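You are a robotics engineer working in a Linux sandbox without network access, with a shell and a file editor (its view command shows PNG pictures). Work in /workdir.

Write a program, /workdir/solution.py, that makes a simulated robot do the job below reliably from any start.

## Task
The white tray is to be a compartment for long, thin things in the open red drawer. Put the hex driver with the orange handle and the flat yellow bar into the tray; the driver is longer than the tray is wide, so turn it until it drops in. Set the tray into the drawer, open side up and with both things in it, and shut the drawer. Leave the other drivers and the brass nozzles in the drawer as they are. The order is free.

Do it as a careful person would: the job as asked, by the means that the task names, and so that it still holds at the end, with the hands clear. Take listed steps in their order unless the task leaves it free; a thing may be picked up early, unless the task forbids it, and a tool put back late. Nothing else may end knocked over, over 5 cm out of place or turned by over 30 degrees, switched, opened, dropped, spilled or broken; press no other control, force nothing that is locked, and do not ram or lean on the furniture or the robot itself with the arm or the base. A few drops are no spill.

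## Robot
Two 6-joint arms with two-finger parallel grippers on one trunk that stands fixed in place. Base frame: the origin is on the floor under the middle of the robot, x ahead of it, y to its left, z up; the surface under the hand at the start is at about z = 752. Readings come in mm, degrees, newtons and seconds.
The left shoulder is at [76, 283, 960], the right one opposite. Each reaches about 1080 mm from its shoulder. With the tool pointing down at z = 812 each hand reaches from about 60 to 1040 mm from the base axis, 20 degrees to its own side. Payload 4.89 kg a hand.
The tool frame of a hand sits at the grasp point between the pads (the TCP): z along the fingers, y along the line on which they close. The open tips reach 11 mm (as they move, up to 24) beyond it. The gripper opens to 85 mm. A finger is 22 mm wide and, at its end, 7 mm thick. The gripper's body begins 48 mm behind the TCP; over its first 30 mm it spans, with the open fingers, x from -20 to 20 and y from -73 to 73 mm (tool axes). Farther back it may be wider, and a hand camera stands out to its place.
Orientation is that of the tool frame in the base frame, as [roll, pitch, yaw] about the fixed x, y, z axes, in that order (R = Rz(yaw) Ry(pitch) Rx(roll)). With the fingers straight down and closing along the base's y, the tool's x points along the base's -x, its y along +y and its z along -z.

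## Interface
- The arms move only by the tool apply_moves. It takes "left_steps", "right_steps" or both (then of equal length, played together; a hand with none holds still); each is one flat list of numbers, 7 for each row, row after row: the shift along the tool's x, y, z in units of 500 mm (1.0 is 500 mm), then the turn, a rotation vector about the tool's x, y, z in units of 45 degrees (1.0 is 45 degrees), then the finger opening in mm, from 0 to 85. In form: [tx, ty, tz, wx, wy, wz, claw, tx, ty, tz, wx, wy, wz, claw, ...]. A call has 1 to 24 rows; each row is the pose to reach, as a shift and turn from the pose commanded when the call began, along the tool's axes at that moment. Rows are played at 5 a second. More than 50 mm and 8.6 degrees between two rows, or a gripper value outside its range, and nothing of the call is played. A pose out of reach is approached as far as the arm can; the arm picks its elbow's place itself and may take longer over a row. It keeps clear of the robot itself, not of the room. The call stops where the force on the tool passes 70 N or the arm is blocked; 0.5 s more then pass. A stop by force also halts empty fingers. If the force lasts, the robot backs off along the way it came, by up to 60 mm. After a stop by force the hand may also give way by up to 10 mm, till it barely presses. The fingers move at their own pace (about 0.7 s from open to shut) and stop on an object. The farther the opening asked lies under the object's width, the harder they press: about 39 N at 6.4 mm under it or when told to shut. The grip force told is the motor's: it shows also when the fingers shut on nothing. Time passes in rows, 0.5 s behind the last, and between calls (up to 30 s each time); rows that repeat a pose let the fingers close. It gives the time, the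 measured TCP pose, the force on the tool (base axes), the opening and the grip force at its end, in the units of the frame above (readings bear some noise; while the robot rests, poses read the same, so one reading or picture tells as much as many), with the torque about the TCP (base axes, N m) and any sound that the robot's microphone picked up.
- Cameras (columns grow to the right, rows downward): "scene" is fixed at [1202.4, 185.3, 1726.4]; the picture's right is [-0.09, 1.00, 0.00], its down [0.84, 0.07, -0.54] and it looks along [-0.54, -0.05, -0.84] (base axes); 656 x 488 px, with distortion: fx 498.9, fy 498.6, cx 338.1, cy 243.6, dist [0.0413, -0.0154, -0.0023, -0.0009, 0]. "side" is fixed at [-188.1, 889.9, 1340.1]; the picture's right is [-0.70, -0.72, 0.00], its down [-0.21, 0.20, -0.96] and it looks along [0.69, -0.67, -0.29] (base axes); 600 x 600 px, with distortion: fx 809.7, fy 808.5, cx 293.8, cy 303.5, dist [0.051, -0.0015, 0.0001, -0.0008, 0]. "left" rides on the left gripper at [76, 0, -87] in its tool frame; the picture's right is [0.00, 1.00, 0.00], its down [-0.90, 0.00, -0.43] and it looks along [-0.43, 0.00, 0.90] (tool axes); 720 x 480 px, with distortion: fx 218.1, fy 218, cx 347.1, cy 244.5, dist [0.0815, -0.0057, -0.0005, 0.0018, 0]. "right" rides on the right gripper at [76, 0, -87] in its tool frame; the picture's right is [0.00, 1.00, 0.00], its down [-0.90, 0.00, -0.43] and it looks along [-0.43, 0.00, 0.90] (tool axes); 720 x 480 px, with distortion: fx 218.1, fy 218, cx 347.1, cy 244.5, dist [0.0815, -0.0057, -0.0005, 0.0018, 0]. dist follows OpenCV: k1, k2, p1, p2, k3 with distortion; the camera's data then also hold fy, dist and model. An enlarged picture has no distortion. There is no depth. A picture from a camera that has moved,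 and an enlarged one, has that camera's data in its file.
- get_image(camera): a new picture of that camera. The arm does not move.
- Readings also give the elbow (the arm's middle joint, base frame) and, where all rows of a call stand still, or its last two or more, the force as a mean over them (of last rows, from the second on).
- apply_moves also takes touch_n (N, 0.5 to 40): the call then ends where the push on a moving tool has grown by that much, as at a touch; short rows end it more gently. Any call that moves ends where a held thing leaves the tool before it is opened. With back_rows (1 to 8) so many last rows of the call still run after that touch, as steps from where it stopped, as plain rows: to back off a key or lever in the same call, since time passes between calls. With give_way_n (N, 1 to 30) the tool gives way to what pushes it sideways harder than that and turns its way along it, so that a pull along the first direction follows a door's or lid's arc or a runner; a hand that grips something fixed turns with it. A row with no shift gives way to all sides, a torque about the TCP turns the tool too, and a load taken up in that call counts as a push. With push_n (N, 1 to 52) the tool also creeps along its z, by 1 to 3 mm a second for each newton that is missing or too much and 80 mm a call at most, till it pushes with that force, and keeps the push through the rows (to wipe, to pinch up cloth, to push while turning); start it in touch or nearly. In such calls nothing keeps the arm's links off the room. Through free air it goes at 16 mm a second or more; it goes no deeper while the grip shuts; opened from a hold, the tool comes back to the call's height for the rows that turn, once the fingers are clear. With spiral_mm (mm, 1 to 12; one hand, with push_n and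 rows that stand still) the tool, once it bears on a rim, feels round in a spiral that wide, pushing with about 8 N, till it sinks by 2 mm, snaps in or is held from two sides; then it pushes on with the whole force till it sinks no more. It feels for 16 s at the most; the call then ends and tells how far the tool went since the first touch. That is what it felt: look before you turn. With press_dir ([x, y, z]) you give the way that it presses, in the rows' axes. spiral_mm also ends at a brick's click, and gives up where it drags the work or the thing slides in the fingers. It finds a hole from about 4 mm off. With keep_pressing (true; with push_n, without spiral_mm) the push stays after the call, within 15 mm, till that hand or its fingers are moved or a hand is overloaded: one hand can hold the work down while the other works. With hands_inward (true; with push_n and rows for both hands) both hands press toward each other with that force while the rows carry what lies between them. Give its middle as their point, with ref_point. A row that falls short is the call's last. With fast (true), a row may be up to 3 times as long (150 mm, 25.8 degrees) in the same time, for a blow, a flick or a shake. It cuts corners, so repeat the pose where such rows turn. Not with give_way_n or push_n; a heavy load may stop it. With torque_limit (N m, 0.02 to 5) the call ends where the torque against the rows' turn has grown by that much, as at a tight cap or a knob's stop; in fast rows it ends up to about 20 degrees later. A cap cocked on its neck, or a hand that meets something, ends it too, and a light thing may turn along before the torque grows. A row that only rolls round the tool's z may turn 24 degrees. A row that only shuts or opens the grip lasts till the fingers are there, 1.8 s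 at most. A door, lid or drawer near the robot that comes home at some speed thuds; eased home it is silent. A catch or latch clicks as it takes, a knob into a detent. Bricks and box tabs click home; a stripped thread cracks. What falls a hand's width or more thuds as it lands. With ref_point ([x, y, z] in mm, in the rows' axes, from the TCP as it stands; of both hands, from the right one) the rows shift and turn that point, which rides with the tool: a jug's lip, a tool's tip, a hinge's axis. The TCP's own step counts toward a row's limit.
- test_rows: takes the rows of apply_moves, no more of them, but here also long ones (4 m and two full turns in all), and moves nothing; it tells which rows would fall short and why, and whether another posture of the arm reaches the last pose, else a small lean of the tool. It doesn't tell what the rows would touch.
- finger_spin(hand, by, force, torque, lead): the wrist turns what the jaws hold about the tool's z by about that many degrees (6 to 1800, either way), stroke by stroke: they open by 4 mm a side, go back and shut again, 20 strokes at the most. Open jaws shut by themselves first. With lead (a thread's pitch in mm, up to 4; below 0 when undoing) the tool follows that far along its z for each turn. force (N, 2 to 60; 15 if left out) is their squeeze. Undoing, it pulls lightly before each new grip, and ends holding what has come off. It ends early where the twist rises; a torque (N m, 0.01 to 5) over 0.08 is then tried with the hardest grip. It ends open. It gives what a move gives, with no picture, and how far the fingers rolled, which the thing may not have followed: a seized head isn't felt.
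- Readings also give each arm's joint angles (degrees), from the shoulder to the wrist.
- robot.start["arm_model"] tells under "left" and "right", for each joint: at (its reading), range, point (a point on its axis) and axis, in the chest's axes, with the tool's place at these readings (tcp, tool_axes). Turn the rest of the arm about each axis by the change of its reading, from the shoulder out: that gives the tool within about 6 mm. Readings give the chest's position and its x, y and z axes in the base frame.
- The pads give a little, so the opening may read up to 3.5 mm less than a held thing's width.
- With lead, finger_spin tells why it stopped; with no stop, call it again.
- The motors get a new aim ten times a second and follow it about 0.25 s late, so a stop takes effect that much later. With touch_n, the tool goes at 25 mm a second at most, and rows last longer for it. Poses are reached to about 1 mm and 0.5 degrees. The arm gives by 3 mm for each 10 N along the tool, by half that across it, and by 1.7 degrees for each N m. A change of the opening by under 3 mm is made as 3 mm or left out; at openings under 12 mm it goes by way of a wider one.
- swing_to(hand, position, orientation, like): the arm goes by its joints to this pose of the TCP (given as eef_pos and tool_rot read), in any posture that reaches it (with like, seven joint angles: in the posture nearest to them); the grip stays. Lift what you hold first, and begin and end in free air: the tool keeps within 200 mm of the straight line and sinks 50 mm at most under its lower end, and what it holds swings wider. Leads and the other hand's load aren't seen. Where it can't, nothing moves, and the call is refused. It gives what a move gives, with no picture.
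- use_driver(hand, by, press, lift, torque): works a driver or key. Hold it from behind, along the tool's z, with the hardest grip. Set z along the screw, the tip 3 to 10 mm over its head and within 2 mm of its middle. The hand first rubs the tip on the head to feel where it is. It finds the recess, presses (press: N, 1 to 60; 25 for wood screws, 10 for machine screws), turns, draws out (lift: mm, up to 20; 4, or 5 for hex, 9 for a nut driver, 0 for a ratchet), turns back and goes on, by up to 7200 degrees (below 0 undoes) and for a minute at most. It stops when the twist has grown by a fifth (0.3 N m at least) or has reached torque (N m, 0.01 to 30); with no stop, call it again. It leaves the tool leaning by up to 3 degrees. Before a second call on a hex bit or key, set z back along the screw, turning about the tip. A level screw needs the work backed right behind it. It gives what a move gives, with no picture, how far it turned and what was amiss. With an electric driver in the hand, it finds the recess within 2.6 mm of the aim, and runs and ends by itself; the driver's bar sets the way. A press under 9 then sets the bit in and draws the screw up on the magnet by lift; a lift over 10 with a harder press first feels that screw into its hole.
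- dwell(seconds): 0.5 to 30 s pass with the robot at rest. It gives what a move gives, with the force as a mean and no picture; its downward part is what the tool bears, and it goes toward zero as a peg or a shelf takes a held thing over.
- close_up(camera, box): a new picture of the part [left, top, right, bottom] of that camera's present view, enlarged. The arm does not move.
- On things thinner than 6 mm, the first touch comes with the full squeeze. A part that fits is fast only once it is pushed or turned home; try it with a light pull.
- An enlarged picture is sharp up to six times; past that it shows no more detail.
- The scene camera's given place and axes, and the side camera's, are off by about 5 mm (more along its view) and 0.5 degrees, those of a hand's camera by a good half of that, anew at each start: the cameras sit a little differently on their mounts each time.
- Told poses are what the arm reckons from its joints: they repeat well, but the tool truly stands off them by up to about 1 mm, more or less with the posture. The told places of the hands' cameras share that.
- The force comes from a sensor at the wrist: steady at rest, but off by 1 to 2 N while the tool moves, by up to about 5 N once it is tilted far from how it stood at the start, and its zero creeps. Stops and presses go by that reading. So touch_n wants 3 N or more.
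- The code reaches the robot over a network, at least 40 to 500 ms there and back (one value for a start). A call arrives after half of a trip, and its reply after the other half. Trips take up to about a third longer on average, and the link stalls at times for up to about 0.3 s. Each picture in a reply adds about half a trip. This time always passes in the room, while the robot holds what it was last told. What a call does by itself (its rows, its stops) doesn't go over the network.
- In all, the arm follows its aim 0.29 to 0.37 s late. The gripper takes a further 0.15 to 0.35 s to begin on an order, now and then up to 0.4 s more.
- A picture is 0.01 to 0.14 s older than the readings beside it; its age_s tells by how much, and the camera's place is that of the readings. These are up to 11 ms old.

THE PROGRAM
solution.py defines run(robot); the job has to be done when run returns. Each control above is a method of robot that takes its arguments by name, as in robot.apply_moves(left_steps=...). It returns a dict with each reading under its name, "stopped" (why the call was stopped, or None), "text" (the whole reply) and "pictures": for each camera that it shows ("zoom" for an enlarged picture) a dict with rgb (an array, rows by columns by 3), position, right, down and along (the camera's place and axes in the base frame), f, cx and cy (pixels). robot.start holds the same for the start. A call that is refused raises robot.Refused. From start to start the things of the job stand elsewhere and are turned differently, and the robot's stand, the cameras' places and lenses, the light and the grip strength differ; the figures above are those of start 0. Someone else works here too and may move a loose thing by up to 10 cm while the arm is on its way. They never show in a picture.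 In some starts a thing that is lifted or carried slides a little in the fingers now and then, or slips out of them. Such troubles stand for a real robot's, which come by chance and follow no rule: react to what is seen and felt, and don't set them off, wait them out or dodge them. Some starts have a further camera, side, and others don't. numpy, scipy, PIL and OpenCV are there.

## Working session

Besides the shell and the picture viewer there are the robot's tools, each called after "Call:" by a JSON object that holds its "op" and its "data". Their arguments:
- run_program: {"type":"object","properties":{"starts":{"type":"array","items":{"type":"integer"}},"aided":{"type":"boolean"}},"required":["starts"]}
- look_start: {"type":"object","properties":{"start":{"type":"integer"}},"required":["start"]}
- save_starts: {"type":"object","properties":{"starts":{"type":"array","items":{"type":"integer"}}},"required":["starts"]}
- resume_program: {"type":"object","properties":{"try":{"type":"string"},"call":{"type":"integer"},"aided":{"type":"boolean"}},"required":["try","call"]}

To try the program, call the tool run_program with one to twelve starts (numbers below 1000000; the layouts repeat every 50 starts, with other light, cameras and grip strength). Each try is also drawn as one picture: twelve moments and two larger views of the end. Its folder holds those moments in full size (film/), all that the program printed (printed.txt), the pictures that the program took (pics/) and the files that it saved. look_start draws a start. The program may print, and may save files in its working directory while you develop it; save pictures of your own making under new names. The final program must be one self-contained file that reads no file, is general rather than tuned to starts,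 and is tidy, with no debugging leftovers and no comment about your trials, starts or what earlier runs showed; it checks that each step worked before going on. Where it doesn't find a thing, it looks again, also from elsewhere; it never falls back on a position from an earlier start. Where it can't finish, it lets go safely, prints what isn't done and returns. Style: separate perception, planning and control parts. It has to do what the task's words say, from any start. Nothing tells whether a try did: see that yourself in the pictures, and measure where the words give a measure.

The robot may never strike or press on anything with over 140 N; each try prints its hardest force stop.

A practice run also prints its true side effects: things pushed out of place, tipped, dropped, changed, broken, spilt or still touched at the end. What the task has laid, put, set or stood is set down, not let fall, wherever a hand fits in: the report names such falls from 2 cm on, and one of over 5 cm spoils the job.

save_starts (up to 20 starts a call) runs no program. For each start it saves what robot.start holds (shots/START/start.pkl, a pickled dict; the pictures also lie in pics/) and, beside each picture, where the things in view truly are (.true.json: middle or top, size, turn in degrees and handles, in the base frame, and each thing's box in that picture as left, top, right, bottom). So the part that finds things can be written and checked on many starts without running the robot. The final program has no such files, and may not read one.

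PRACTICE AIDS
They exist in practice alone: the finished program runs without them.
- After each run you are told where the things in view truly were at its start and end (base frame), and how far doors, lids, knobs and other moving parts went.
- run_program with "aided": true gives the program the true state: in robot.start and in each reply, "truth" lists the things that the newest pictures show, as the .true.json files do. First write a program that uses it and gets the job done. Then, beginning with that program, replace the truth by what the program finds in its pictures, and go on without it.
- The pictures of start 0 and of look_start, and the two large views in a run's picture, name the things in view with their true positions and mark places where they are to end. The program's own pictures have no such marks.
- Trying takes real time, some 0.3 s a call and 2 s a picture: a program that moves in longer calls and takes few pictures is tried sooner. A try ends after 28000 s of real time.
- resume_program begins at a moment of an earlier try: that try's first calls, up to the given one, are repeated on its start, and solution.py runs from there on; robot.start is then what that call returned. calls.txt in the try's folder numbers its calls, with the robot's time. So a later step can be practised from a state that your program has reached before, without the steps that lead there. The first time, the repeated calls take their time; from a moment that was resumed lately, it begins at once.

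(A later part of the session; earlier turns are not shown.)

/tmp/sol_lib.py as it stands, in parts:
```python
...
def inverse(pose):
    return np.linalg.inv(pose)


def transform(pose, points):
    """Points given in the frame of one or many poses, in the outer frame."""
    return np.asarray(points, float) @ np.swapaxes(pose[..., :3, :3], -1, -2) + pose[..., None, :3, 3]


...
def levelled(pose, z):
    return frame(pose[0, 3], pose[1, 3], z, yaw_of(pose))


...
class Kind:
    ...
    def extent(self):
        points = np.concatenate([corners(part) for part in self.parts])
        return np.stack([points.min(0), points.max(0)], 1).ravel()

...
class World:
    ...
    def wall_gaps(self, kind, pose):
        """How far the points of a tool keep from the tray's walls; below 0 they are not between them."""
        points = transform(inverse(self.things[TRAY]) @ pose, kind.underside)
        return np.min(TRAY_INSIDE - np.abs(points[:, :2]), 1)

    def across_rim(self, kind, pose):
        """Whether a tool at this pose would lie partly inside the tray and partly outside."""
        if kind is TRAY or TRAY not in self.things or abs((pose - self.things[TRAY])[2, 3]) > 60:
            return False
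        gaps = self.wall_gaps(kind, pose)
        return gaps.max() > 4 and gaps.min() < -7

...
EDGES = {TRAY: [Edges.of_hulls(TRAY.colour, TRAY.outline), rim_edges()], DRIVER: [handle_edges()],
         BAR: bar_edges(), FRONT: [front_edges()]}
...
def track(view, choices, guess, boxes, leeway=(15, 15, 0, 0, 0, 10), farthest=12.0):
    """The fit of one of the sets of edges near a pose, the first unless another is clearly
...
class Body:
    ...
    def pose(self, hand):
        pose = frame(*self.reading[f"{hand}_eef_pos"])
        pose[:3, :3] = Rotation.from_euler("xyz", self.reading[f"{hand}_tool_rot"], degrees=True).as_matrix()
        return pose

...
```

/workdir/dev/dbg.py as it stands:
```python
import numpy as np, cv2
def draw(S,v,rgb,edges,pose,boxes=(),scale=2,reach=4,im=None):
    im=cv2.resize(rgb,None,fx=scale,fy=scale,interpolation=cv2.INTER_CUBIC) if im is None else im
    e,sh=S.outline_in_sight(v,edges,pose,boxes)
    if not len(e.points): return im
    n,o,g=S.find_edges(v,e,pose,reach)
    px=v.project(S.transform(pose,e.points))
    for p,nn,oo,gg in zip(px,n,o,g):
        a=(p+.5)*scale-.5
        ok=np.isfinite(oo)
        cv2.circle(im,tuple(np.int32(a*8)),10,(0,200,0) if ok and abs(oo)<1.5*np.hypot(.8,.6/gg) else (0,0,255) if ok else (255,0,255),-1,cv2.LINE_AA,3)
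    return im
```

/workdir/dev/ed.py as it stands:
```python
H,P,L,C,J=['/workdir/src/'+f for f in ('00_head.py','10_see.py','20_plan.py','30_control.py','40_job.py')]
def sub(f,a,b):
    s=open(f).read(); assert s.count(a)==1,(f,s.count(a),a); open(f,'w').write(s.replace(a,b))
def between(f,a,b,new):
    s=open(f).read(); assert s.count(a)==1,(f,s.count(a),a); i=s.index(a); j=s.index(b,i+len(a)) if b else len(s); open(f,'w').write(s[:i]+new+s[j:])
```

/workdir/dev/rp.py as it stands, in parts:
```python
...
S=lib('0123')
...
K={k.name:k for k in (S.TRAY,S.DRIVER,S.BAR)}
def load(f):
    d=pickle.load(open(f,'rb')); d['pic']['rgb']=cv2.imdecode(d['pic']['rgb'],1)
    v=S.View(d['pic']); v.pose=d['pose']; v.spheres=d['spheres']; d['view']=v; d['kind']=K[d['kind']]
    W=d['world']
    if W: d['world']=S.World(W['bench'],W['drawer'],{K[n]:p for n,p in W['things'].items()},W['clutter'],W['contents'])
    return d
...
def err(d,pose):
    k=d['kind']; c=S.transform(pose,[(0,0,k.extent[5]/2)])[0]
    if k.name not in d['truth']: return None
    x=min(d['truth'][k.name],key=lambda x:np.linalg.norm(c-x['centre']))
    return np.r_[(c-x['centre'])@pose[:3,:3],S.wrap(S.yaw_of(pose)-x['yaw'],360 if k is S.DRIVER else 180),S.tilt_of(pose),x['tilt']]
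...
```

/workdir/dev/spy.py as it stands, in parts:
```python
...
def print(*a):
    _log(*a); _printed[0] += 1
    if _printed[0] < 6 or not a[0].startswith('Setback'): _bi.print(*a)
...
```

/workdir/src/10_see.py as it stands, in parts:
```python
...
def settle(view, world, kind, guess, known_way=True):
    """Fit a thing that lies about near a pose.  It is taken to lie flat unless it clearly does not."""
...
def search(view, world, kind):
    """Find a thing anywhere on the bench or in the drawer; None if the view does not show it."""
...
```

Call:
{"op": "run_program", "data": {"starts": [355,464,569,107], "aided": true}}

```text
start 355: the program ran to its end; ended at 275 s after 120 calls; force stops 0; side effects: none; picture: runs/020_start355/film.png
truly, at the start (base frame, mm): hex driver middle [738.0, 225.0, 910.0], turned -171.0 degrees; white sorting tray top [927.0, 27.0, 903.0], turned -146.0 degrees; test bar middle [837.0, -429.0, 905.0], turned 32.0 degrees; sorting tray middle [927.0, 27.0, 911.0], turned -146.0 degrees; inside of the third island drawer top [594.0, -83.0, 752.0], turned -90.0 degrees; third island drawer middle [536.0, -83.0, 784.0], slid to 300.0 (shut 0.0, open 312.0); hex driver middle [647.0, 32.0, 762.0], turned -77.0 degrees; brass nozzle middle [548.0, -203.0, 762.0], turned -84.0 degrees; brass nozzle middle [547.0, -257.0, 762.0], turned -104.0 degrees; brass nozzle middle [549.0, -164.0, 762.0], turned -76.0 degrees; hex driver middle [456.0, 37.0, 762.0], turned -78.0 degrees; brass nozzle middle [548.0, -293.0, 762.0], turned -77.0 degrees; printed cube middle [980.0, 160.0, 914.0], turned 0.0 degrees; brass nozzle middle [548.0, -110.0, 762.0], turned -97.0 degrees
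truly, at the end (base frame, mm): hex driver middle [851.0, 34.0, 765.0], turned 105.0 degrees; test bar middle [897.0, 52.0, 760.0], turned -77.0 degrees; sorting tray middle [853.0, 29.0, 763.0], turned 102.0 degrees; third island drawer middle [836.0, -83.0, 784.0], slid to -0.0 (shut 0.0, open 312.0)
truly, parts that move: third island drawer slides from 0 (shut) to 312 (open) mm: 300 at the start, -0 to 300 on the way, -0 at the end; white printer model dial turns from 0 (shut) to 60 (open) degrees: -0 at the start, -0 to -0 on the way, -0 at the end; white printer gantry slides from -100 (shut) to 10 (open) mm: -0 at the start, -0 to -0 on the way, -0 at the end; white printer bed carriage slides from -50 (shut) to 30 (open) mm: -0 at the start, -0 to -0 on the way, -0 at the end; second island drawer slides from 0 (shut) to 312 (open) mm: 0 at the start, 0 to 0 on the way, 0 at the end; second pull-out board slides from 0 (shut) to 300 (open) mm: 0 at the start, 0 to 0 on the way, 0 at the end; third pull-out board slides from 0 (shut) to 300 (open) mm: 0 at the start, 0 to 0 on the way, 0 at the end; fourth island drawer slides from 0 (shut) to 312 (open) mm: 0 at the start, 0 to 0 on the way, 0 at the end
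Setback: dropped for the test.
Setback: the driver cannot be taken as planned.
Setback: dropped for the test.
Setback: the right hand did not get through (stopped in row 10 (right hand): the held thing left the tool; the commanded pose is now the measured one).
Done: both things lie in the tray, the tray is in the drawer, and the drawer is shut.
calls 120 time 275.1 cpu 59

start 464: the program ran to its end; ended at 239 s after 109 calls; force stops 0; side effects: none; picture: runs/020_start464/film.png
truly, at the start (base frame, mm): hex driver middle [771.0, 233.0, 910.0], turned 9.0 degrees; white sorting tray top [871.0, 24.0, 903.0], turned 53.0 degrees; test bar middle [1025.0, 42.0, 905.0], turned 107.0 degrees; sorting tray middle [871.0, 24.0, 911.0], turned 53.0 degrees; inside of the third island drawer top [594.0, -33.0, 752.0], turned -90.0 degrees; third island drawer middle [536.0, -33.0, 784.0], slid to 300.0 (shut 0.0, open 312.0); brass nozzle middle [548.0, -243.0, 762.0], turned -77.0 degrees; brass nozzle middle [547.0, -207.0, 762.0], turned -104.0 degrees; white printer model dial middle [1015.0, -275.0, 940.0], turned to -0.0 degrees (shut 0.0, open 60.0); brass nozzle middle [548.0, -153.0, 762.0], turned -84.0 degrees; brass nozzle middle [549.0, -114.0, 762.0], turned -76.0 degrees; white printer gantry middle [1058.0, -425.0, 1232.0], slid to -0.0 (shut -100.0, open 10.0); white printer bed carriage middle [1073.0, -425.0, 1021.0], slid to -0.0 (shut -50.0, open 30.0); white printer build plate middle [1073.0, -425.0, 1057.0], turned -90.0 degrees; white printer print head middle [1055.0, -425.0, 1249.0], slid to 0.0 (shut -90.0, open 90.0); brass nozzle middle [548.0, -60.0, 762.0], turned -97.0 degrees
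truly, at the end (base frame, mm): hex driver middle [831.0, 65.0, 765.0], turned 103.0 degrees; test bar middle [875.0, 74.0, 760.0], turned -80.0 degrees; sorting tray middle [854.0, 70.0, 763.0], turned 102.0 degrees; third island drawer middle [836.0, -33.0, 784.0], slid to -0.0 (shut 0.0, open 312.0)
truly, parts that move: third island drawer slides from 0 (shut) to 312 (open) mm: 300 at the start, -0 to 300 on the way, -0 at the end; white printer model dial turns from 0 (shut) to 60 (open) degrees: -0 at the start, -0 to -0 on the way, -0 at the end; white printer gantry slides from -100 (shut) to 10 (open) mm: -0 at the start, -0 to -0 on the way, -0 at the end; white printer bed carriage slides from -50 (shut) to 30 (open) mm: -0 at the start, -0 to -0 on the way, -0 at the end; white printer print head slides from -90 (shut) to 90 (open) mm: 0 at the start, 0 to 0 on the way, 0 at the end; second island drawer slides from 0 (shut) to 312 (open) mm: 0 at the start, 0 to 0 on the way, 0 at the end; third pull-out board slides from 0 (shut) to 300 (open) mm: 0 at the start, 0 to 0 on the way, 0 at the end; second pull-out board slides from 0 (shut) to 300 (open) mm: 0 at the start, 0 to 0 on the way, 0 at the end
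Setback: dropped for the test.
Setback: the driver cannot be seen where expected.
Setback: dropped for the test.
Done: both things lie in the tray, the tray is in the drawer, and the drawer is shut.
calls 109 time 239.4 cpu 29

start 569: the program ran to its end; ended at 162 s after 76 calls; force stops 0; side effects: none; picture: runs/020_start569/film.png
truly, at the start (base frame, mm): hex driver middle [781.0, 380.0, 910.0], turned 6.0 degrees; white sorting tray top [772.0, 204.0, 903.0], turned -31.0 degrees; test bar middle [794.0, -66.0, 905.0], turned -100.0 degrees; sorting tray middle [772.0, 204.0, 911.0], turned -31.0 degrees; inside of the third island drawer top [594.0, -33.0, 752.0], turned -90.0 degrees; third island drawer middle [536.0, -33.0, 784.0], slid to 300.0 (shut 0.0, open 312.0); brass nozzle middle [549.0, -114.0, 762.0], turned -76.0 degrees; brass nozzle middle [548.0, -153.0, 762.0], turned -84.0 degrees; brass nozzle middle [548.0, -60.0, 762.0], turned -97.0 degrees; brass nozzle middle [547.0, -207.0, 762.0], turned -104.0 degrees; brass nozzle middle [548.0, -243.0, 762.0], turned -77.0 degrees; printed cube middle [980.0, 329.0, 914.0], turned 0.0 degrees; hex driver middle [647.0, 82.0, 762.0], turned -77.0 degrees; second island drawer middle [836.0, 551.0, 784.0], slid to 0.0 (shut 0.0, open 312.0)
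truly, at the end (base frame, mm): hex driver middle [828.0, 68.0, 765.0], turned -86.0 degrees; test bar middle [898.0, 82.0, 760.0], turned -77.0 degrees; sorting tray middle [853.0, 73.0, 763.0], turned -79.0 degrees; third island drawer middle [836.0, -33.0, 784.0], slid to -0.0 (shut 0.0, open 312.0)
truly, parts that move: third island drawer slides from 0 (shut) to 312 (open) mm: 300 at the start, -0 to 300 on the way, -0 at the end; second island drawer slides from 0 (shut) to 312 (open) mm: 0 at the start, 0 to 0 on the way, 0 at the end; white printer print head slides from -90 (shut) to 90 (open) mm: 0 at the start, 0 to 0 on the way, 0 at the end; white printer gantry slides from -100 (shut) to 10 (open) mm: -0 at the start, -0 to -0 on the way, -0 at the end; white printer model dial turns from 0 (shut) to 60 (open) degrees: -0 at the start, -0 to -0 on the way, -0 at the end; white printer bed carriage slides from -50 (shut) to 30 (open) mm: -0 at the start, -0 to -0 on the way, -0 at the end; second pull-out board slides from 0 (shut) to 300 (open) mm: 0 at the start, 0 to 0 on the way, 0 at the end; third pull-out board slides from 0 (shut) to 300 (open) mm: 0 at the start, 0 to 0 on the way, 0 at the end
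Setback: dropped for the test.
Setback: dropped for the test.
Done: both things lie in the tray, the tray is in the drawer, and the drawer is shut.
calls 76 time 162.0 cpu 20

start 107: the program ran to its end; ended at 215 s after 98 calls; force stops 0; side effects: none; picture: runs/020_start107/film.png
truly, at the start (base frame, mm): hex driver middle [861.0, 385.0, 910.0], turned 48.0 degrees; white sorting tray top [808.0, 221.0, 903.0], turned 14.0 degrees; test bar middle [906.0, -49.0, 905.0], turned 160.0 degrees; sorting tray middle [808.0, 221.0, 911.0], turned 14.0 degrees; inside of the third island drawer top [594.0, 17.0, 752.0], turned -90.0 degrees; third island drawer middle [536.0, 17.0, 784.0], slid to 300.0 (shut 0.0, open 312.0); brass nozzle middle [547.0, -157.0, 762.0], turned -104.0 degrees; brass nozzle middle [548.0, -193.0, 762.0], turned -77.0 degrees; brass nozzle middle [548.0, -103.0, 762.0], turned -84.0 degrees; brass nozzle middle [549.0, -64.0, 762.0], turned -76.0 degrees; brass nozzle middle [548.0, -10.0, 762.0], turned -97.0 degrees
truly, at the end (base frame, mm): hex driver middle [839.0, 116.0, 765.0], turned 102.0 degrees; test bar middle [889.0, 120.0, 763.0], turned -83.0 degrees; sorting tray middle [854.0, 117.0, 763.0], turned 102.0 degrees; third island drawer middle [836.0, 17.0, 784.0], slid to -0.0 (shut 0.0, open 312.0)
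truly, parts that move: third island drawer slides from 0 (shut) to 312 (open) mm: 300 at the start, -0 to 300 on the way, -0 at the end; white printer print head slides from -90 (shut) to 90 (open) mm: 0 at the start, 0 to 0 on the way, 0 at the end; white printer gantry slides from -100 (shut) to 10 (open) mm: -0 at the start, -0 to -0 on the way, -0 at the end; white printer model dial turns from 0 (shut) to 60 (open) degrees: -0 at the start, -0 to -0 on the way, -0 at the end; white printer bed carriage slides from -50 (shut) to 30 (open) mm: -0 at the start, -0 to -0 on the way, -0 at the end; second island drawer slides from 0 (shut) to 312 (open) mm: 0 at the start, 0 to 0 on the way, 0 at the end; second pull-out board slides from 0 (shut) to 300 (open) mm: 0 at the start, 0 to 0 on the way, 0 at the end; third pull-out board slides from 0 (shut) to 300 (open) mm: 0 at the start, 0 to 0 on the way, 0 at the end
Setback: dropped for the test.
Setback: dropped for the test.
Done: both things lie in the tray, the tray is in the drawer, and the drawer is shut.
calls 98 time 215.0 cpu 26
```

```bash
cd /workdir && for s in 355 464 107; do echo == $s; grep -v "shift" runs/020_start$s/log.txt | cut -c1-170 | sed -n '/^MOVE/,$p' | grep -v "in hand"; done
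```

```text
== 355
MOVE #12 t24.3 right driver -> tray tilt 35 skew 0 cant 0 at [-29.   0.] open 37 bal 1 cost 18
   #14 settle driver [739.9 226.  910. ] yaw -171.2 tilt 0.0  ERR [-2.1 -0.7  0. ] yaw -0.2 tt 0 sc 0.96 sh 1.00
   #21 settle tray [927.5  28.4 911. ] yaw 34.2 tilt 0.0  ERR [1.2 0.9 0. ] yaw 0.2 tt 0 sc 1.00 sh 0.53
DROP driver -43.12915903238704
Setback: dropped for the test.
   #29 search driver [942.9  -7.1 918.7] yaw -147.5 tilt 4.0  ERR [ 1.1 -2.8  5.6] yaw -1.5 tt 0 sc 0.96 sh 1.00
   #30 settle driver [942.4  -7.3 918.9] yaw -147.4 tilt 3.6  ERR [ 1.6 -2.9  5.7] yaw -1.4 tt 0 sc 0.96 sh 1.00
MOVE #30 t54.8 left tray -> bench tilt 12 skew 0 cant 0 at [ 2. 58.] open 21 bal 1 cost 9
   #33 settle tray [927.4  26.9 911. ] yaw 33.9 tilt 0.0  ERR [ 0.3 -0.3  0. ] yaw -0.1 tt 0 sc 1.00 sh 0.85
   #42 t99.2 left [763.8, 42.5, 933.9] F [-0.1, 0.2, 0.0] gap 2.9 ['stopped in row 3 (left hand): TOUCH']
   #42 lower True [ 0.7 -0.1  0.3]
   #45 settle tray [816.6  15.8 911. ] yaw 59.3 tilt 0.0  ERR [ 0.2 -0.6  0. ] yaw 0.3 tt 0 sc 1.00 sh 0.86
MOVE #45 t102.7 right driver -> tray tilt 35 skew 0 cant 0 at [-29.   0.] open 37 bal 1 cost 18
   #48 settle driver none
   #49 search driver [848.5  -7.6 913. ] yaw -120.2 tilt 0.0  ERR [-1.5 -0.3  0. ] yaw -0.2 tt 0 sc 0.96 sh 1.00
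Setback: the driver cannot be taken as planned.
MOVE #49 t114.1 right bar -> tray tilt 12 skew 0 cant 0 at [2. 0.] open 34 bal 1 cost 11
   #51 settle bar [ 837.6 -428.   905. ] yaw 32.1 tilt 0.0  ERR [1.  0.6 0. ] yaw 0.1 tt 0 sc 1.00 sh 1.00
   #58 settle tray [815.5  16.7 911. ] yaw 59.3 tilt 0.0  ERR [0.4 0.8 0. ] yaw 0.3 tt 0 sc 1.00 sh 0.72
DROP bar 45.63598130751345
Setback: dropped for the test.
   #66 search bar [774.2  37.8 908. ] yaw 59.1 tilt 0.0  ERR [-0.1 -0.2  0. ] yaw 0.1 tt 0 sc 1.00 sh 1.00
   #67 settle bar [774.7  37.7 908. ] yaw 59.0 tilt 0.0  ERR [ 0.2 -0.8  0. ] yaw 0.0 tt 0 sc 1.00 sh 1.00
MOVE #67 t147.2 right driver -> tray tilt 20 skew 0 cant 0 at [-29.  -3.] open 0 bal 0 cost 10
   #69 settle driver [848.   -9.7 913. ] yaw -120.5 tilt 0.0  ERR [0.6 0.4 0. ] yaw -0.5 tt 0 sc 1.00 sh 0.70
   draw from [848.   -9.7 903. ] to [825.    6.7 903. ] contact [858.2   8.7 949.3]
   #71 t158.5 right [858.6, 9.1, 949.2] F [-0.6, 0.1, 1.1] gap 0.0 ['stopped in row 9 (right hand): TOUCH']
   #75 settle tray [816.1  15.3 911. ] yaw 59.3 tilt 0.0  ERR [-0.5 -0.4  0. ] yaw 0.3 tt 0 sc 1.00 sh 0.66
   #75 settle driver [825.7   5.4 913. ] yaw -120.5 tilt 0.0  ERR [0.6 0.  0. ] yaw -0.5 tt 0 sc 1.00 sh 0.75
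MOVE #75 t162.9 right tray -> drawer tilt 12 skew 0 cant 0 at [  2. -58.] open 21 bal 1 cost 9
   #78 settle tray [815.2  16.5 911. ] yaw 59.4 tilt 0.0  ERR [-0.   0.9  0. ] yaw 0.4 tt 0 sc 1.00 sh 0.86
   #78 settle driver [825.6   7.8 913. ] yaw -120.4 tilt 0.0  ERR [-1.4 -1.2  0. ] yaw -0.4 tt 0 sc 0.97 sh 0.75
   #78 settle bar [772.5  39.5 908. ] yaw 59.3 tilt 0.0  ERR [0.6 2.  0. ] yaw 0.3 tt 0 sc 0.99 sh 1.00
   #84 t183.2 right [723.0, -1.8, 966.1] F [-0.1, 0.6, -0.4] gap 0.0 ['stopped in row 10 (right hand): the held thing left the tool; the commanded pose is now the measure
Setback: the right hand did not get through (stopped in row 10 (right hand): the held thing left the tool; the commanded pose is now the measured one).
   #88 search tray [747.4  44.1 911. ] yaw 22.1 tilt 0.0  ERR [ 1.3 -0.4  0. ] yaw 0.1 tt 0 sc 1.00 sh 1.00
   #89 settle tray [747.6  44.2 911. ] yaw 22.1 tilt 0.0  ERR [ 1.6 -0.4  0. ] yaw 0.1 tt 0 sc 1.00 sh 1.00
   #91 search driver [743.3  42.4 913. ] yaw -154.5 tilt 0.0  ERR [-1.4  0.2  0. ] yaw 0.5 tt 46 sc 1.00 sh 1.00
   #92 settle driver [743.4  42.1 913. ] yaw -154.6 tilt 0.0  ERR [-1.3  0.5  0. ] yaw 0.4 tt 46 sc 0.99 sh 1.00
   #94 search bar [723.2  86.8 908. ] yaw 22.2 tilt 0.0  ERR [ 1.  -0.7  0. ] yaw 0.2 tt 0 sc 1.00 sh 1.00
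   #95 settle bar [723.7  87.1 908. ] yaw 22.3 tilt 0.0  ERR [ 1.7 -0.5  0. ] yaw 0.3 tt 0 sc 1.00 sh 1.00
MOVE #95 t196.0 left tray -> drawer tilt 0 skew 0 cant 0 at [  0. -58.] open 21 bal 1 cost 0
   #98 settle tray [746.7  44.2 911. ] yaw 22.3 tilt 0.0  ERR [ 0.7 -0.1  0. ] yaw 0.3 tt 0 sc 1.00 sh 0.80
   #98 settle driver [743.6  42.6 913. ] yaw -154.5 tilt 0.0  ERR [-1.7  0.1  0. ] yaw 0.5 tt 46 sc 0.97 sh 0.77
   #98 settle bar [722.4  87.5 908. ] yaw 22.7 tilt 0.0  ERR [0.5 0.3 0. ] yaw 0.7 tt 0 sc 1.00 sh 1.00
   #107 t233.5 left [496.1, 16.8, 784.3] F [-0.1, -0.5, -0.9] gap 2.9 ['stopped in row 3 (left hand): TOUCH']
   #107 lower True [ 0.4 -1.  -0.9]
   #110 settle tray [553.   29.8 763. ] yaw -78.0 tilt 0.0  ERR [-0.7  0.1  0. ] yaw 0.0 tt 0 sc 0.99 sh 0.80
   #110 settle driver [552.1  33.6 765. ] yaw 105.5 tilt 0.0  ERR [-0.6 -1.   0. ] yaw 0.5 tt 46 sc 0.97 sh 0.83
   #110 settle bar [597.8  52.3 760. ] yaw -77.1 tilt 0.0  ERR [-0.1  0.9  0. ] yaw -0.1 tt 0 sc 1.00 sh 1.00
   #118 t268.9 left [658.8, -79.4, 864.6] F [-0.8, -0.3, -1.9] gap 0.0 ['stopped in row 8 (left hand): TOUCH']
Done: both things lie in the tray, the tray is in the drawer, and the drawer is shut.
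calls 120 time 275.1 cpu 59
== 464
MOVE #12 t26.5 left driver -> tray tilt 12 skew 0 cant 0 at [-22.   0.] open 37 bal 1 cost 6
   #15 settle driver [771.4 232.8 910. ] yaw 9.4 tilt 0.0  ERR [ 0.3 -0.2  0. ] yaw 0.4 tt 0 sc 0.98 sh 1.00
   #22 settle tray [871.8  24.  911. ] yaw 53.2 tilt 0.0  ERR [ 0.5 -0.6  0. ] yaw 0.2 tt 0 sc 1.00 sh 0.67
DROP driver 44.6009386687913
Setback: dropped for the test.
   #30 search driver [834.5  51.4 913. ] yaw 53.6 tilt 0.0  ERR [-0.1 -0.8  0. ] yaw -0.4 tt 0 sc 0.99 sh 1.00
   #31 settle driver [834.3  51.8 913. ] yaw 53.8 tilt 0.0  ERR [ 0.1 -0.4  0. ] yaw -0.2 tt 0 sc 0.98 sh 1.00
MOVE #31 t62.3 left driver -> tray tilt 20 skew 0 cant 0 at [-19. -10.] open 0 bal 0 cost 11
   #33 settle driver [834.7  51.9 913. ] yaw 54.0 tilt 0.0  ERR [ 0.4 -0.6  0. ] yaw -0.0 tt 0 sc 0.96 sh 1.00
   draw from [834.7  51.9 903. ] to [861.   31.9 903. ] contact [825.2  35.3 949.3]
   #35 t74.1 left [825.1, 35.5, 948.9] F [0.3, 1.4, 1.4] gap 0.0 ['stopped in row 9 (left hand): TOUCH']
   #39 settle tray [871.7  24.  911. ] yaw 53.2 tilt 0.0  ERR [ 0.4 -0.5  0. ] yaw 0.2 tt 0 sc 1.00 sh 0.84
   #39 settle driver none
   #40 search driver none
   #42 search driver [841.6  46.3 913. ] yaw 54.1 tilt 0.0  ERR [ 0.4 -1.7  0. ] yaw 0.1 tt 46 sc 0.96 sh 1.00
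MOVE #42 t82.9 left driver -> tray tilt 20 skew 0 cant 0 at [-28.  -5.] open 0 bal 0 cost 7
   #44 settle driver [840.7  46.8 913. ] yaw 54.0 tilt 0.0  ERR [ 0.2 -0.7  0. ] yaw -0.0 tt 46 sc 0.98 sh 0.74
   draw from [840.7  46.8 903. ] to [860.8  31.9 903. ] contact [829.3  29.3 949.3]
   #46 t94.2 left [828.9, 29.2, 948.5] F [0.4, 0.5, 1.2] gap 0.0 ['stopped in row 9 (left hand): TOUCH']
   #50 settle tray [871.3  24.  911. ] yaw 53.2 tilt 0.0  ERR [ 0.1 -0.3  0. ] yaw 0.2 tt 0 sc 1.00 sh 0.69
   #50 settle driver none
   #51 search driver none
Setback: the driver cannot be seen where expected.
   #53 search driver [847.8  41.1 913. ] yaw 54.0 tilt 0.0  ERR [-0.1  0.2  0. ] yaw -0.0 tt 90 sc 0.96 sh 1.00
   #54 settle driver [848.1  41.4 913. ] yaw 53.9 tilt 0.0  ERR [0.4 0.1 0. ] yaw -0.1 tt 90 sc 0.98 sh 1.00
MOVE #54 t102.7 left driver -> tray tilt 20 skew 0 cant 0 at [-28.  -5.] open 0 bal 0 cost 7
   #56 settle driver [847.2  41.2 913. ] yaw 54.0 tilt 0.0  ERR [-0.3  0.8  0. ] yaw -0.0 tt 90 sc 0.98 sh 0.74
   draw from [847.2  41.2 903. ] to [860.6  32.  903. ] contact [835.8  23.7 949.3]
   #58 t112.8 left [835.7, 23.3, 948.2] F [0.2, 0.8, 1.2] gap 0.0 ['stopped in row 9 (left hand): TOUCH']
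   #62 settle tray [871.1  23.9 911. ] yaw 53.2 tilt 0.0  ERR [ 0.  -0.1  0. ] yaw 0.2 tt 0 sc 1.00 sh 0.68
   #62 settle driver [852.8  38.1 913. ] yaw 54.7 tilt 0.0  ERR [-0.   0.2  0. ] yaw -0.3 tt 134 sc 0.98 sh 0.69
MOVE #62 t117.3 left bar -> tray tilt 55 skew 12 cant 0 at [-7. -1.] open 46 bal 1 cost 61
   #64 settle bar [1025.3   41.1  905. ] yaw 107.6 tilt 0.0  ERR [-0.9  0.   0. ] yaw 0.6 tt 0 sc 0.93 sh 1.00
   #74 settle tray [871.9  23.9 911. ] yaw 53.4 tilt 0.0  ERR [ 0.4 -0.8  0. ] yaw 0.4 tt 0 sc 1.00 sh 0.51
DROP bar -45.68070160244514
Setback: dropped for the test.
   #84 search bar [889.4   9.8 908. ] yaw 51.7 tilt 0.0  ERR [ 0.1 -0.4  0. ] yaw -0.3 tt 0 sc 0.98 sh 1.00
   #85 settle bar [889.3  10.  908. ] yaw 51.7 tilt 0.0  ERR [ 0.2 -0.2  0. ] yaw -0.3 tt 0 sc 0.99 sh 1.00
MOVE #85 t171.4 left tray -> drawer tilt 0 skew 0 cant 0 at [ 0. 58.] open 13 bal 1 cost 19
   #87 settle tray [871.   25.1 911. ] yaw 53.2 tilt 0.0  ERR [0.9 0.6 0. ] yaw 0.2 tt 0 sc 0.95 sh 0.78
   #87 settle driver [852.7  38.6 913. ] yaw 54.5 tilt 0.0  ERR [0.3 0.6 0. ] yaw -0.5 tt 134 sc 0.95 sh 1.00
   #87 settle bar [889.7  10.  908. ] yaw 52.0 tilt 0.0  ERR [ 0.4 -0.6  0. ] yaw 0.0 tt 0 sc 0.97 sh 1.00
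   #96 t197.0 left [496.0, 59.2, 780.2] F [0.2, -0.2, 1.6] gap 2.6 ['stopped in row 3 (left hand): TOUCH']
   #96 lower True [ 0.  -0.4 -1.2]
   #99 settle tray [554.   70.6 763. ] yaw 101.9 tilt 0.0  ERR [ 0.6 -0.1  0. ] yaw -0.1 tt 0 sc 1.00 sh 0.78
   #99 settle driver [530.8  65.5 765. ] yaw 103.3 tilt 0.0  ERR [0.6 0.  0. ] yaw 0.3 tt 134 sc 0.98 sh 1.00
   #99 settle bar [576.3  73.8 760. ] yaw 100.1 tilt 0.0  ERR [-0.4 -1.2  0. ] yaw 0.1 tt 0 sc 0.99 sh 1.00
   #107 t233.3 left [658.8, -31.7, 864.6] F [-2.2, 0.0, -0.2] gap 0.0 ['stopped in row 6 (left hand): TOUCH']
Done: both things lie in the tray, the tray is in the drawer, and the drawer is shut.
calls 109 time 239.4 cpu 29
== 107
MOVE #13 t25.8 left driver -> tray tilt 0 skew 0 cant 0 at [-24.   0.] open 37 bal 1 cost 0
   #16 settle driver [859.  383.5 910. ] yaw 47.6 tilt 0.0  ERR [-2.5  0.5  0. ] yaw -0.4 tt 0 sc 0.87 sh 1.00
   #23 settle tray [806.1 220.4 911. ] yaw 13.7 tilt 0.0  ERR [-1.9 -0.2  0. ] yaw -0.3 tt 0 sc 1.00 sh 0.71
DROP driver 43.12549876535836
Setback: dropped for the test.
   #32 search driver [798.8 262.5 913. ] yaw 13.5 tilt 0.0  ERR [-0.1  0.5  0. ] yaw -0.5 tt 0 sc 0.96 sh 1.00
   #33 settle driver [799.2 262.4 913. ] yaw 13.5 tilt 0.0  ERR [0.3 0.3 0. ] yaw -0.5 tt 0 sc 0.96 sh 1.00
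MOVE #33 t68.4 right bar -> tray tilt 24 skew 0 cant 0 at [-4.  0.] open 34 bal 1 cost 12
   #36 settle bar [907.3 -50.4 905. ] yaw 159.7 tilt 0.0  ERR [-1.7  0.9  0. ] yaw -0.3 tt 0 sc 1.00 sh 1.00
   #43 settle tray [808.8 220.8 911. ] yaw 13.8 tilt 0.0  ERR [ 0.7 -0.4  0. ] yaw -0.2 tt 0 sc 0.98 sh 0.74
DROP bar -44.803169292935586
Setback: dropped for the test.
   #52 search bar [816.3 187.2 908. ] yaw 9.8 tilt 0.0  ERR [-0.7  0.3 -3. ] yaw -0.2 tt 90 sc 1.00 sh 1.00
   #53 settle bar [816.5 187.  908. ] yaw 9.7 tilt 0.0  ERR [-0.5  0.1 -3. ] yaw -0.3 tt 90 sc 1.00 sh 1.00
MOVE #53 t107.8 left driver -> tray tilt 20 skew 0 cant 0 at [-22. -10.] open 0 bal 0 cost 7
   #56 settle driver [798.2 262.8 913. ] yaw 13.4 tilt 0.0  ERR [-0.6  1.   0. ] yaw -0.6 tt 0 sc 0.96 sh 0.96
   draw from [798.2 262.8 903. ] to [808.8 234.1 903. ] contact [779.6 256.3 949.3]
   #58 t125.4 left [780.2, 256.5, 949.0] F [-0.8, 0.6, 0.8] gap 0.0 ['stopped in row 9 (left hand): TOUCH']
   #62 settle tray [806.6 221.4 911. ] yaw 13.6 tilt 0.0  ERR [-1.3  0.7  0. ] yaw -0.4 tt 0 sc 1.00 sh 0.81
   #62 settle driver none
   #63 search driver none
   #65 search driver [800.7 256.1 913. ] yaw 13.8 tilt 0.0  ERR [-1.   1.4  0. ] yaw -0.2 tt 46 sc 0.99 sh 0.95
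MOVE #65 t133.8 left driver -> tray tilt 20 skew 0 cant 0 at [-9.  0.] open 0 bal 0 cost 7
   #67 settle driver [801.4 255.1 913. ] yaw 13.8 tilt 0.0  ERR [-0.6  0.3  0. ] yaw -0.2 tt 46 sc 0.96 sh 1.00
   draw from [801.4 255.1 903. ] to [805.9 234.7 903. ] contact [785.  251.1 949.3]
   #69 t145.6 left [785.3, 251.2, 948.6] F [0.0, -0.4, 1.0] gap 0.0 ['stopped in row 9 (left hand): TOUCH']
   #73 settle tray [807.9 221.  911. ] yaw 13.6 tilt 0.0  ERR [-0.1 -0.   0. ] yaw -0.4 tt 0 sc 1.00 sh 0.86
   #73 settle driver [805.3 234.7 913. ] yaw 13.8 tilt 0.0  ERR [-0.8 -0.1  0. ] yaw -0.2 tt 46 sc 0.96 sh 1.00
MOVE #73 t150.2 left tray -> drawer tilt 0 skew 0 cant 0 at [ 0. 58.] open 21 bal 1 cost 4
   #75 settle tray [807.3 221.2 911. ] yaw 13.7 tilt 0.0  ERR [-0.7  0.4  0. ] yaw -0.3 tt 0 sc 1.00 sh 0.79
   #75 settle driver [806.4 235.3 913. ] yaw 13.8 tilt 0.0  ERR [0.5 0.2 0. ] yaw -0.2 tt 46 sc 0.79 sh 1.00
   #75 settle bar [818.5 183.1 908. ] yaw 10.1 tilt 0.0  ERR [ 0.8 -4.1 -3. ] yaw 0.1 tt 90 sc 0.91 sh 1.00
   #84 t171.7 left [495.8, 105.4, 780.7] F [0.3, -0.2, 0.0] gap 2.8 ['stopped in row 3 (left hand): TOUCH']
   #84 lower True [ 0.4  0.2 -2.2]
   #87 settle tray [552.1 118.4 763. ] yaw 101.7 tilt 0.0  ERR [1.7 1.5 0. ] yaw -0.3 tt 0 sc 1.00 sh 0.78
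   #87 settle driver [537.6 116.9 765. ] yaw 101.7 tilt 0.0  ERR [1.1 1.2 0. ] yaw -0.3 tt 46 sc 0.90 sh 1.00
   #87 settle bar none
   #88 search bar [589.8 120.5 760. ] yaw 95.9 tilt 0.0  ERR [ 0.5 -0.8 -3. ] yaw -1.1 tt 90 sc 0.92 sh 1.00
   #96 t209.2 left [658.1, 14.8, 864.7] F [-3.1, -0.6, -0.7] gap 0.0 ['stopped in row 8 (left hand): TOUCH']
Done: both things lie in the tray, the tray is in the drawer, and the drawer is shut.
calls 98 time 215.0 cpu 26
```

```bash
cd /workdir/dev && export PYTHONPATH=.:$PYTHONPATH && sed -n '/^def settle/,/^def see_in_hand/p' ../src/10_see.py && cat > t42.py <<'E'
from rp import *
import collections, time
# verdict propped/flat against the truth, for tools near the tray
c=collections.Counter()
for f in sorted(sum((glob.glob(a) for a in sys.argv[1:]),[])):
    if '_hand_' in f or '_tray' in f: continue
    d=pickle.load(open(f,'rb'))
    k=K[d['kind']]
    if k.name not in d['truth'] or 'tray' not in d['world']['things']: continue
    T=d['world']['things']['tray']
    xs=[x for x in d['truth'][k.name] if np.linalg.norm(np.array(x['centre'])-T[:3,3])<130 and abs(x['centre'][2]-762)>0.5]
    if not xs: continue
    x=xs[0]; loc=S.transform(S.inverse(T),[x['centre']])[0]
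    h=loc[2]-k.extent[5]/2-3*(abs(x['tilt']-90)<20 and k is S.BAR)
    propped=h>4.5
    if not propped and abs(loc[1])<30 and not '-a' in sys.argv: continue
    d=load(f); v=d['view']
    if np.linalg.norm(v.position-x['centre'])>600: continue
    r=S.settle(v,d['world'],k,d['guess']) if d['what']=='settle' else S.search(v,d['world'],k)
    if not r: c[propped,None]+=1; continue
    got=bool(r.pose[2,3]-T[2,3]>3.5); c[propped,got]+=1
    if got!=propped: print(f.split('runs/')[1][:-4],'true',loc,x['tilt'],'err',err(d,r.pose),round(float(r.score),2))
print(dict(c))
E
time python t42.py '../runs/017*/d*.pkl' '../runs/018*/d*.pkl' '../runs/019*410/d*.pkl' '../runs/020*/d*.pkl'
```

```text
def settle(view, world, kind, guess, known_way=True):
    """Fit a thing that lies about near a pose.  It is taken to lie flat unless it clearly does not."""
    boxes = screens(world, without=(kind,))
    floor = world.ground_under(guess)[2]
    near = np.linalg.norm(guess[:3, 3] - view.position) < CLOSE_RANGE
    loose = np.multiply((15, 15, 6, 4 * (kind is TRAY), 6, 10), (1, 1, near, near, near, 1))
    seen = track(view, EDGES[kind], guess, boxes, loose)
    if not seen and kind is not TRAY:
        seen = see_propped(view, world, kind, guess, boxes)
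    if seen and kind is DRIVER and driver_way(view, seen.pose, boxes) < (-0.25 if known_way else 0):
        seen = track(view, EDGES[kind], seen.pose @ OTHER_WAY, boxes, loose)
    if not seen:
        return None
    in_tray = kind is not TRAY and world.over_tray(seen.pose)
    floor += TRAY_FLOOR * in_tray
    raised = seen.pose[2, 3] > floor + (2 if tilt_of(seen.pose) > 2.8 else 7)
    askew = None
    if raised or seen.score < 0.75 or world.across_rim(kind, seen.pose):
        askew = seen if kind is TRAY else see_propped(view, world, kind, seen.pose, boxes)
    if askew and (world.across_rim(kind, askew.pose) or in_tray and world.wall_gaps(kind, askew.pose).min() < 1.5):
        return askew
    flat = track(view, EDGES[kind], levelled(seen.pose, floor), boxes, farthest=8.0)
    if flat and (not askew or flat.score > askew.score - 0.12):
        return flat
    return askew or replace(seen, pose=levelled(seen.pose, floor))


def see_in_hand(view, kind, guess):
018_start101/d045_019_search_driver true [  5.6 -31.8  13. ] 0 err [ 0.6 -0.8  4.4  0.3  5.8  0. ] 1.0
020_start355/d029_014_search_driver true [ -6.6 -40.8  13. ] 0 err [ 1.1 -2.8  5.6 -1.5  4.   0. ] 0.96
020_start355/d030_015_settle_driver true [ -6.6 -40.8  13. ] 0 err [ 1.6 -2.9  5.7 -1.4  3.6  0. ] 0.96
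{(np.False_, False): 83, (np.True_, True): 29, (np.True_, None): 14, (np.False_, True): 3, (np.False_, None): 7}
real	2m26.793s
user	2m25.391s
sys	0m0.427s
```

```bash
cd /workdir/dev && export PYTHONPATH=.:$PYTHONPATH && python - <<'E'
from ed import *
sub(P,'''    if askew and (world.across_rim(kind, askew.pose) or in_tray and world.wall_gaps(kind, askew.pose).min() < 1.5):
        return askew
    flat = track(view, EDGES[kind], levelled(seen.pose, floor), boxes, farthest=8.0)
    if flat and (not askew or flat.score > askew.score - 0.12):
        return flat
    return askew or replace(seen, pose=levelled(seen.pose, floor))
''','''    flat = track(view, EDGES[kind], levelled(seen.pose, floor), boxes, farthest=8.0)
    if askew and (not flat or flat.score < askew.score - 0.12 or world.across_rim(kind, flat.pose)
                  or in_tray and world.wall_gaps(kind, flat.pose).min() < -2.5):
        return askew
    return flat or replace(seen, pose=levelled(seen.pose, floor))
''')
E
sed -i 's/    if not r: c\[propped,None\]+=1; continue/    if not r: c[propped,None]+=1; propped and print(f.split("runs\/")[1][:-4],"none",loc,d["ok"],int(np.linalg.norm(v.position-x["centre"]))); continue/' t42.py
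time python t42.py '../runs/017*/d*.pkl' '../runs/018*/d*.pkl' '../runs/019*410/d*.pkl' '../runs/020*/d*.pkl'
```

```text
017_start54/d047_018_settle_driver none [ 30.8 -55.4  32. ] False 194
017_start63/d075_031_search_bar none [-1.9 35.1 27. ] False 343
017_start63/d078_032_search_bar none [-1.9 35.1 27. ] False 289
017_start63/d080_033_search_bar none [-1.9 35.1 27. ] False 173
017_start63/d084_034_search_bar none [-1.9 35.1 27. ] False 535
017_start63/d088_035_search_bar none [-1.9 35.1 27. ] False 474
017_start63/d091_036_search_bar none [-1.9 35.1 27. ] False 265
017_start63/d094_037_search_bar none [-1.9 35.1 27. ] False 343
017_start63/d098_038_search_bar none [-1.9 35.1 27. ] False 361
017_start63/d102_039_search_bar none [-1.9 35.1 27. ] False 451
017_start63/d105_040_search_bar none [-1.9 35.1 27. ] False 332
017_start63/d107_041_search_bar none [-1.9 35.1 27. ] False 173
017_start63/d111_042_search_bar none [-1.9 35.1 27. ] False 520
017_start63/d115_043_search_bar none [-1.9 35.1 27. ] False 511
017_start63/d121_045_search_bar none [-1.9 35.1 27. ] False 350
017_start63/d124_046_search_bar none [-1.9 35.1 27. ] False 233
018_start101/d045_019_search_driver true [  5.6 -31.8  13. ] 0 err [ 0.6 -0.8  4.4  0.3  5.8  0. ] 1.0
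{(np.False_, False): 85, (np.True_, True): 27, (np.True_, None): 16, (np.False_, True): 1, (np.False_, None): 7}
real	2m19.038s
user	2m18.931s
sys	0m0.186s
```

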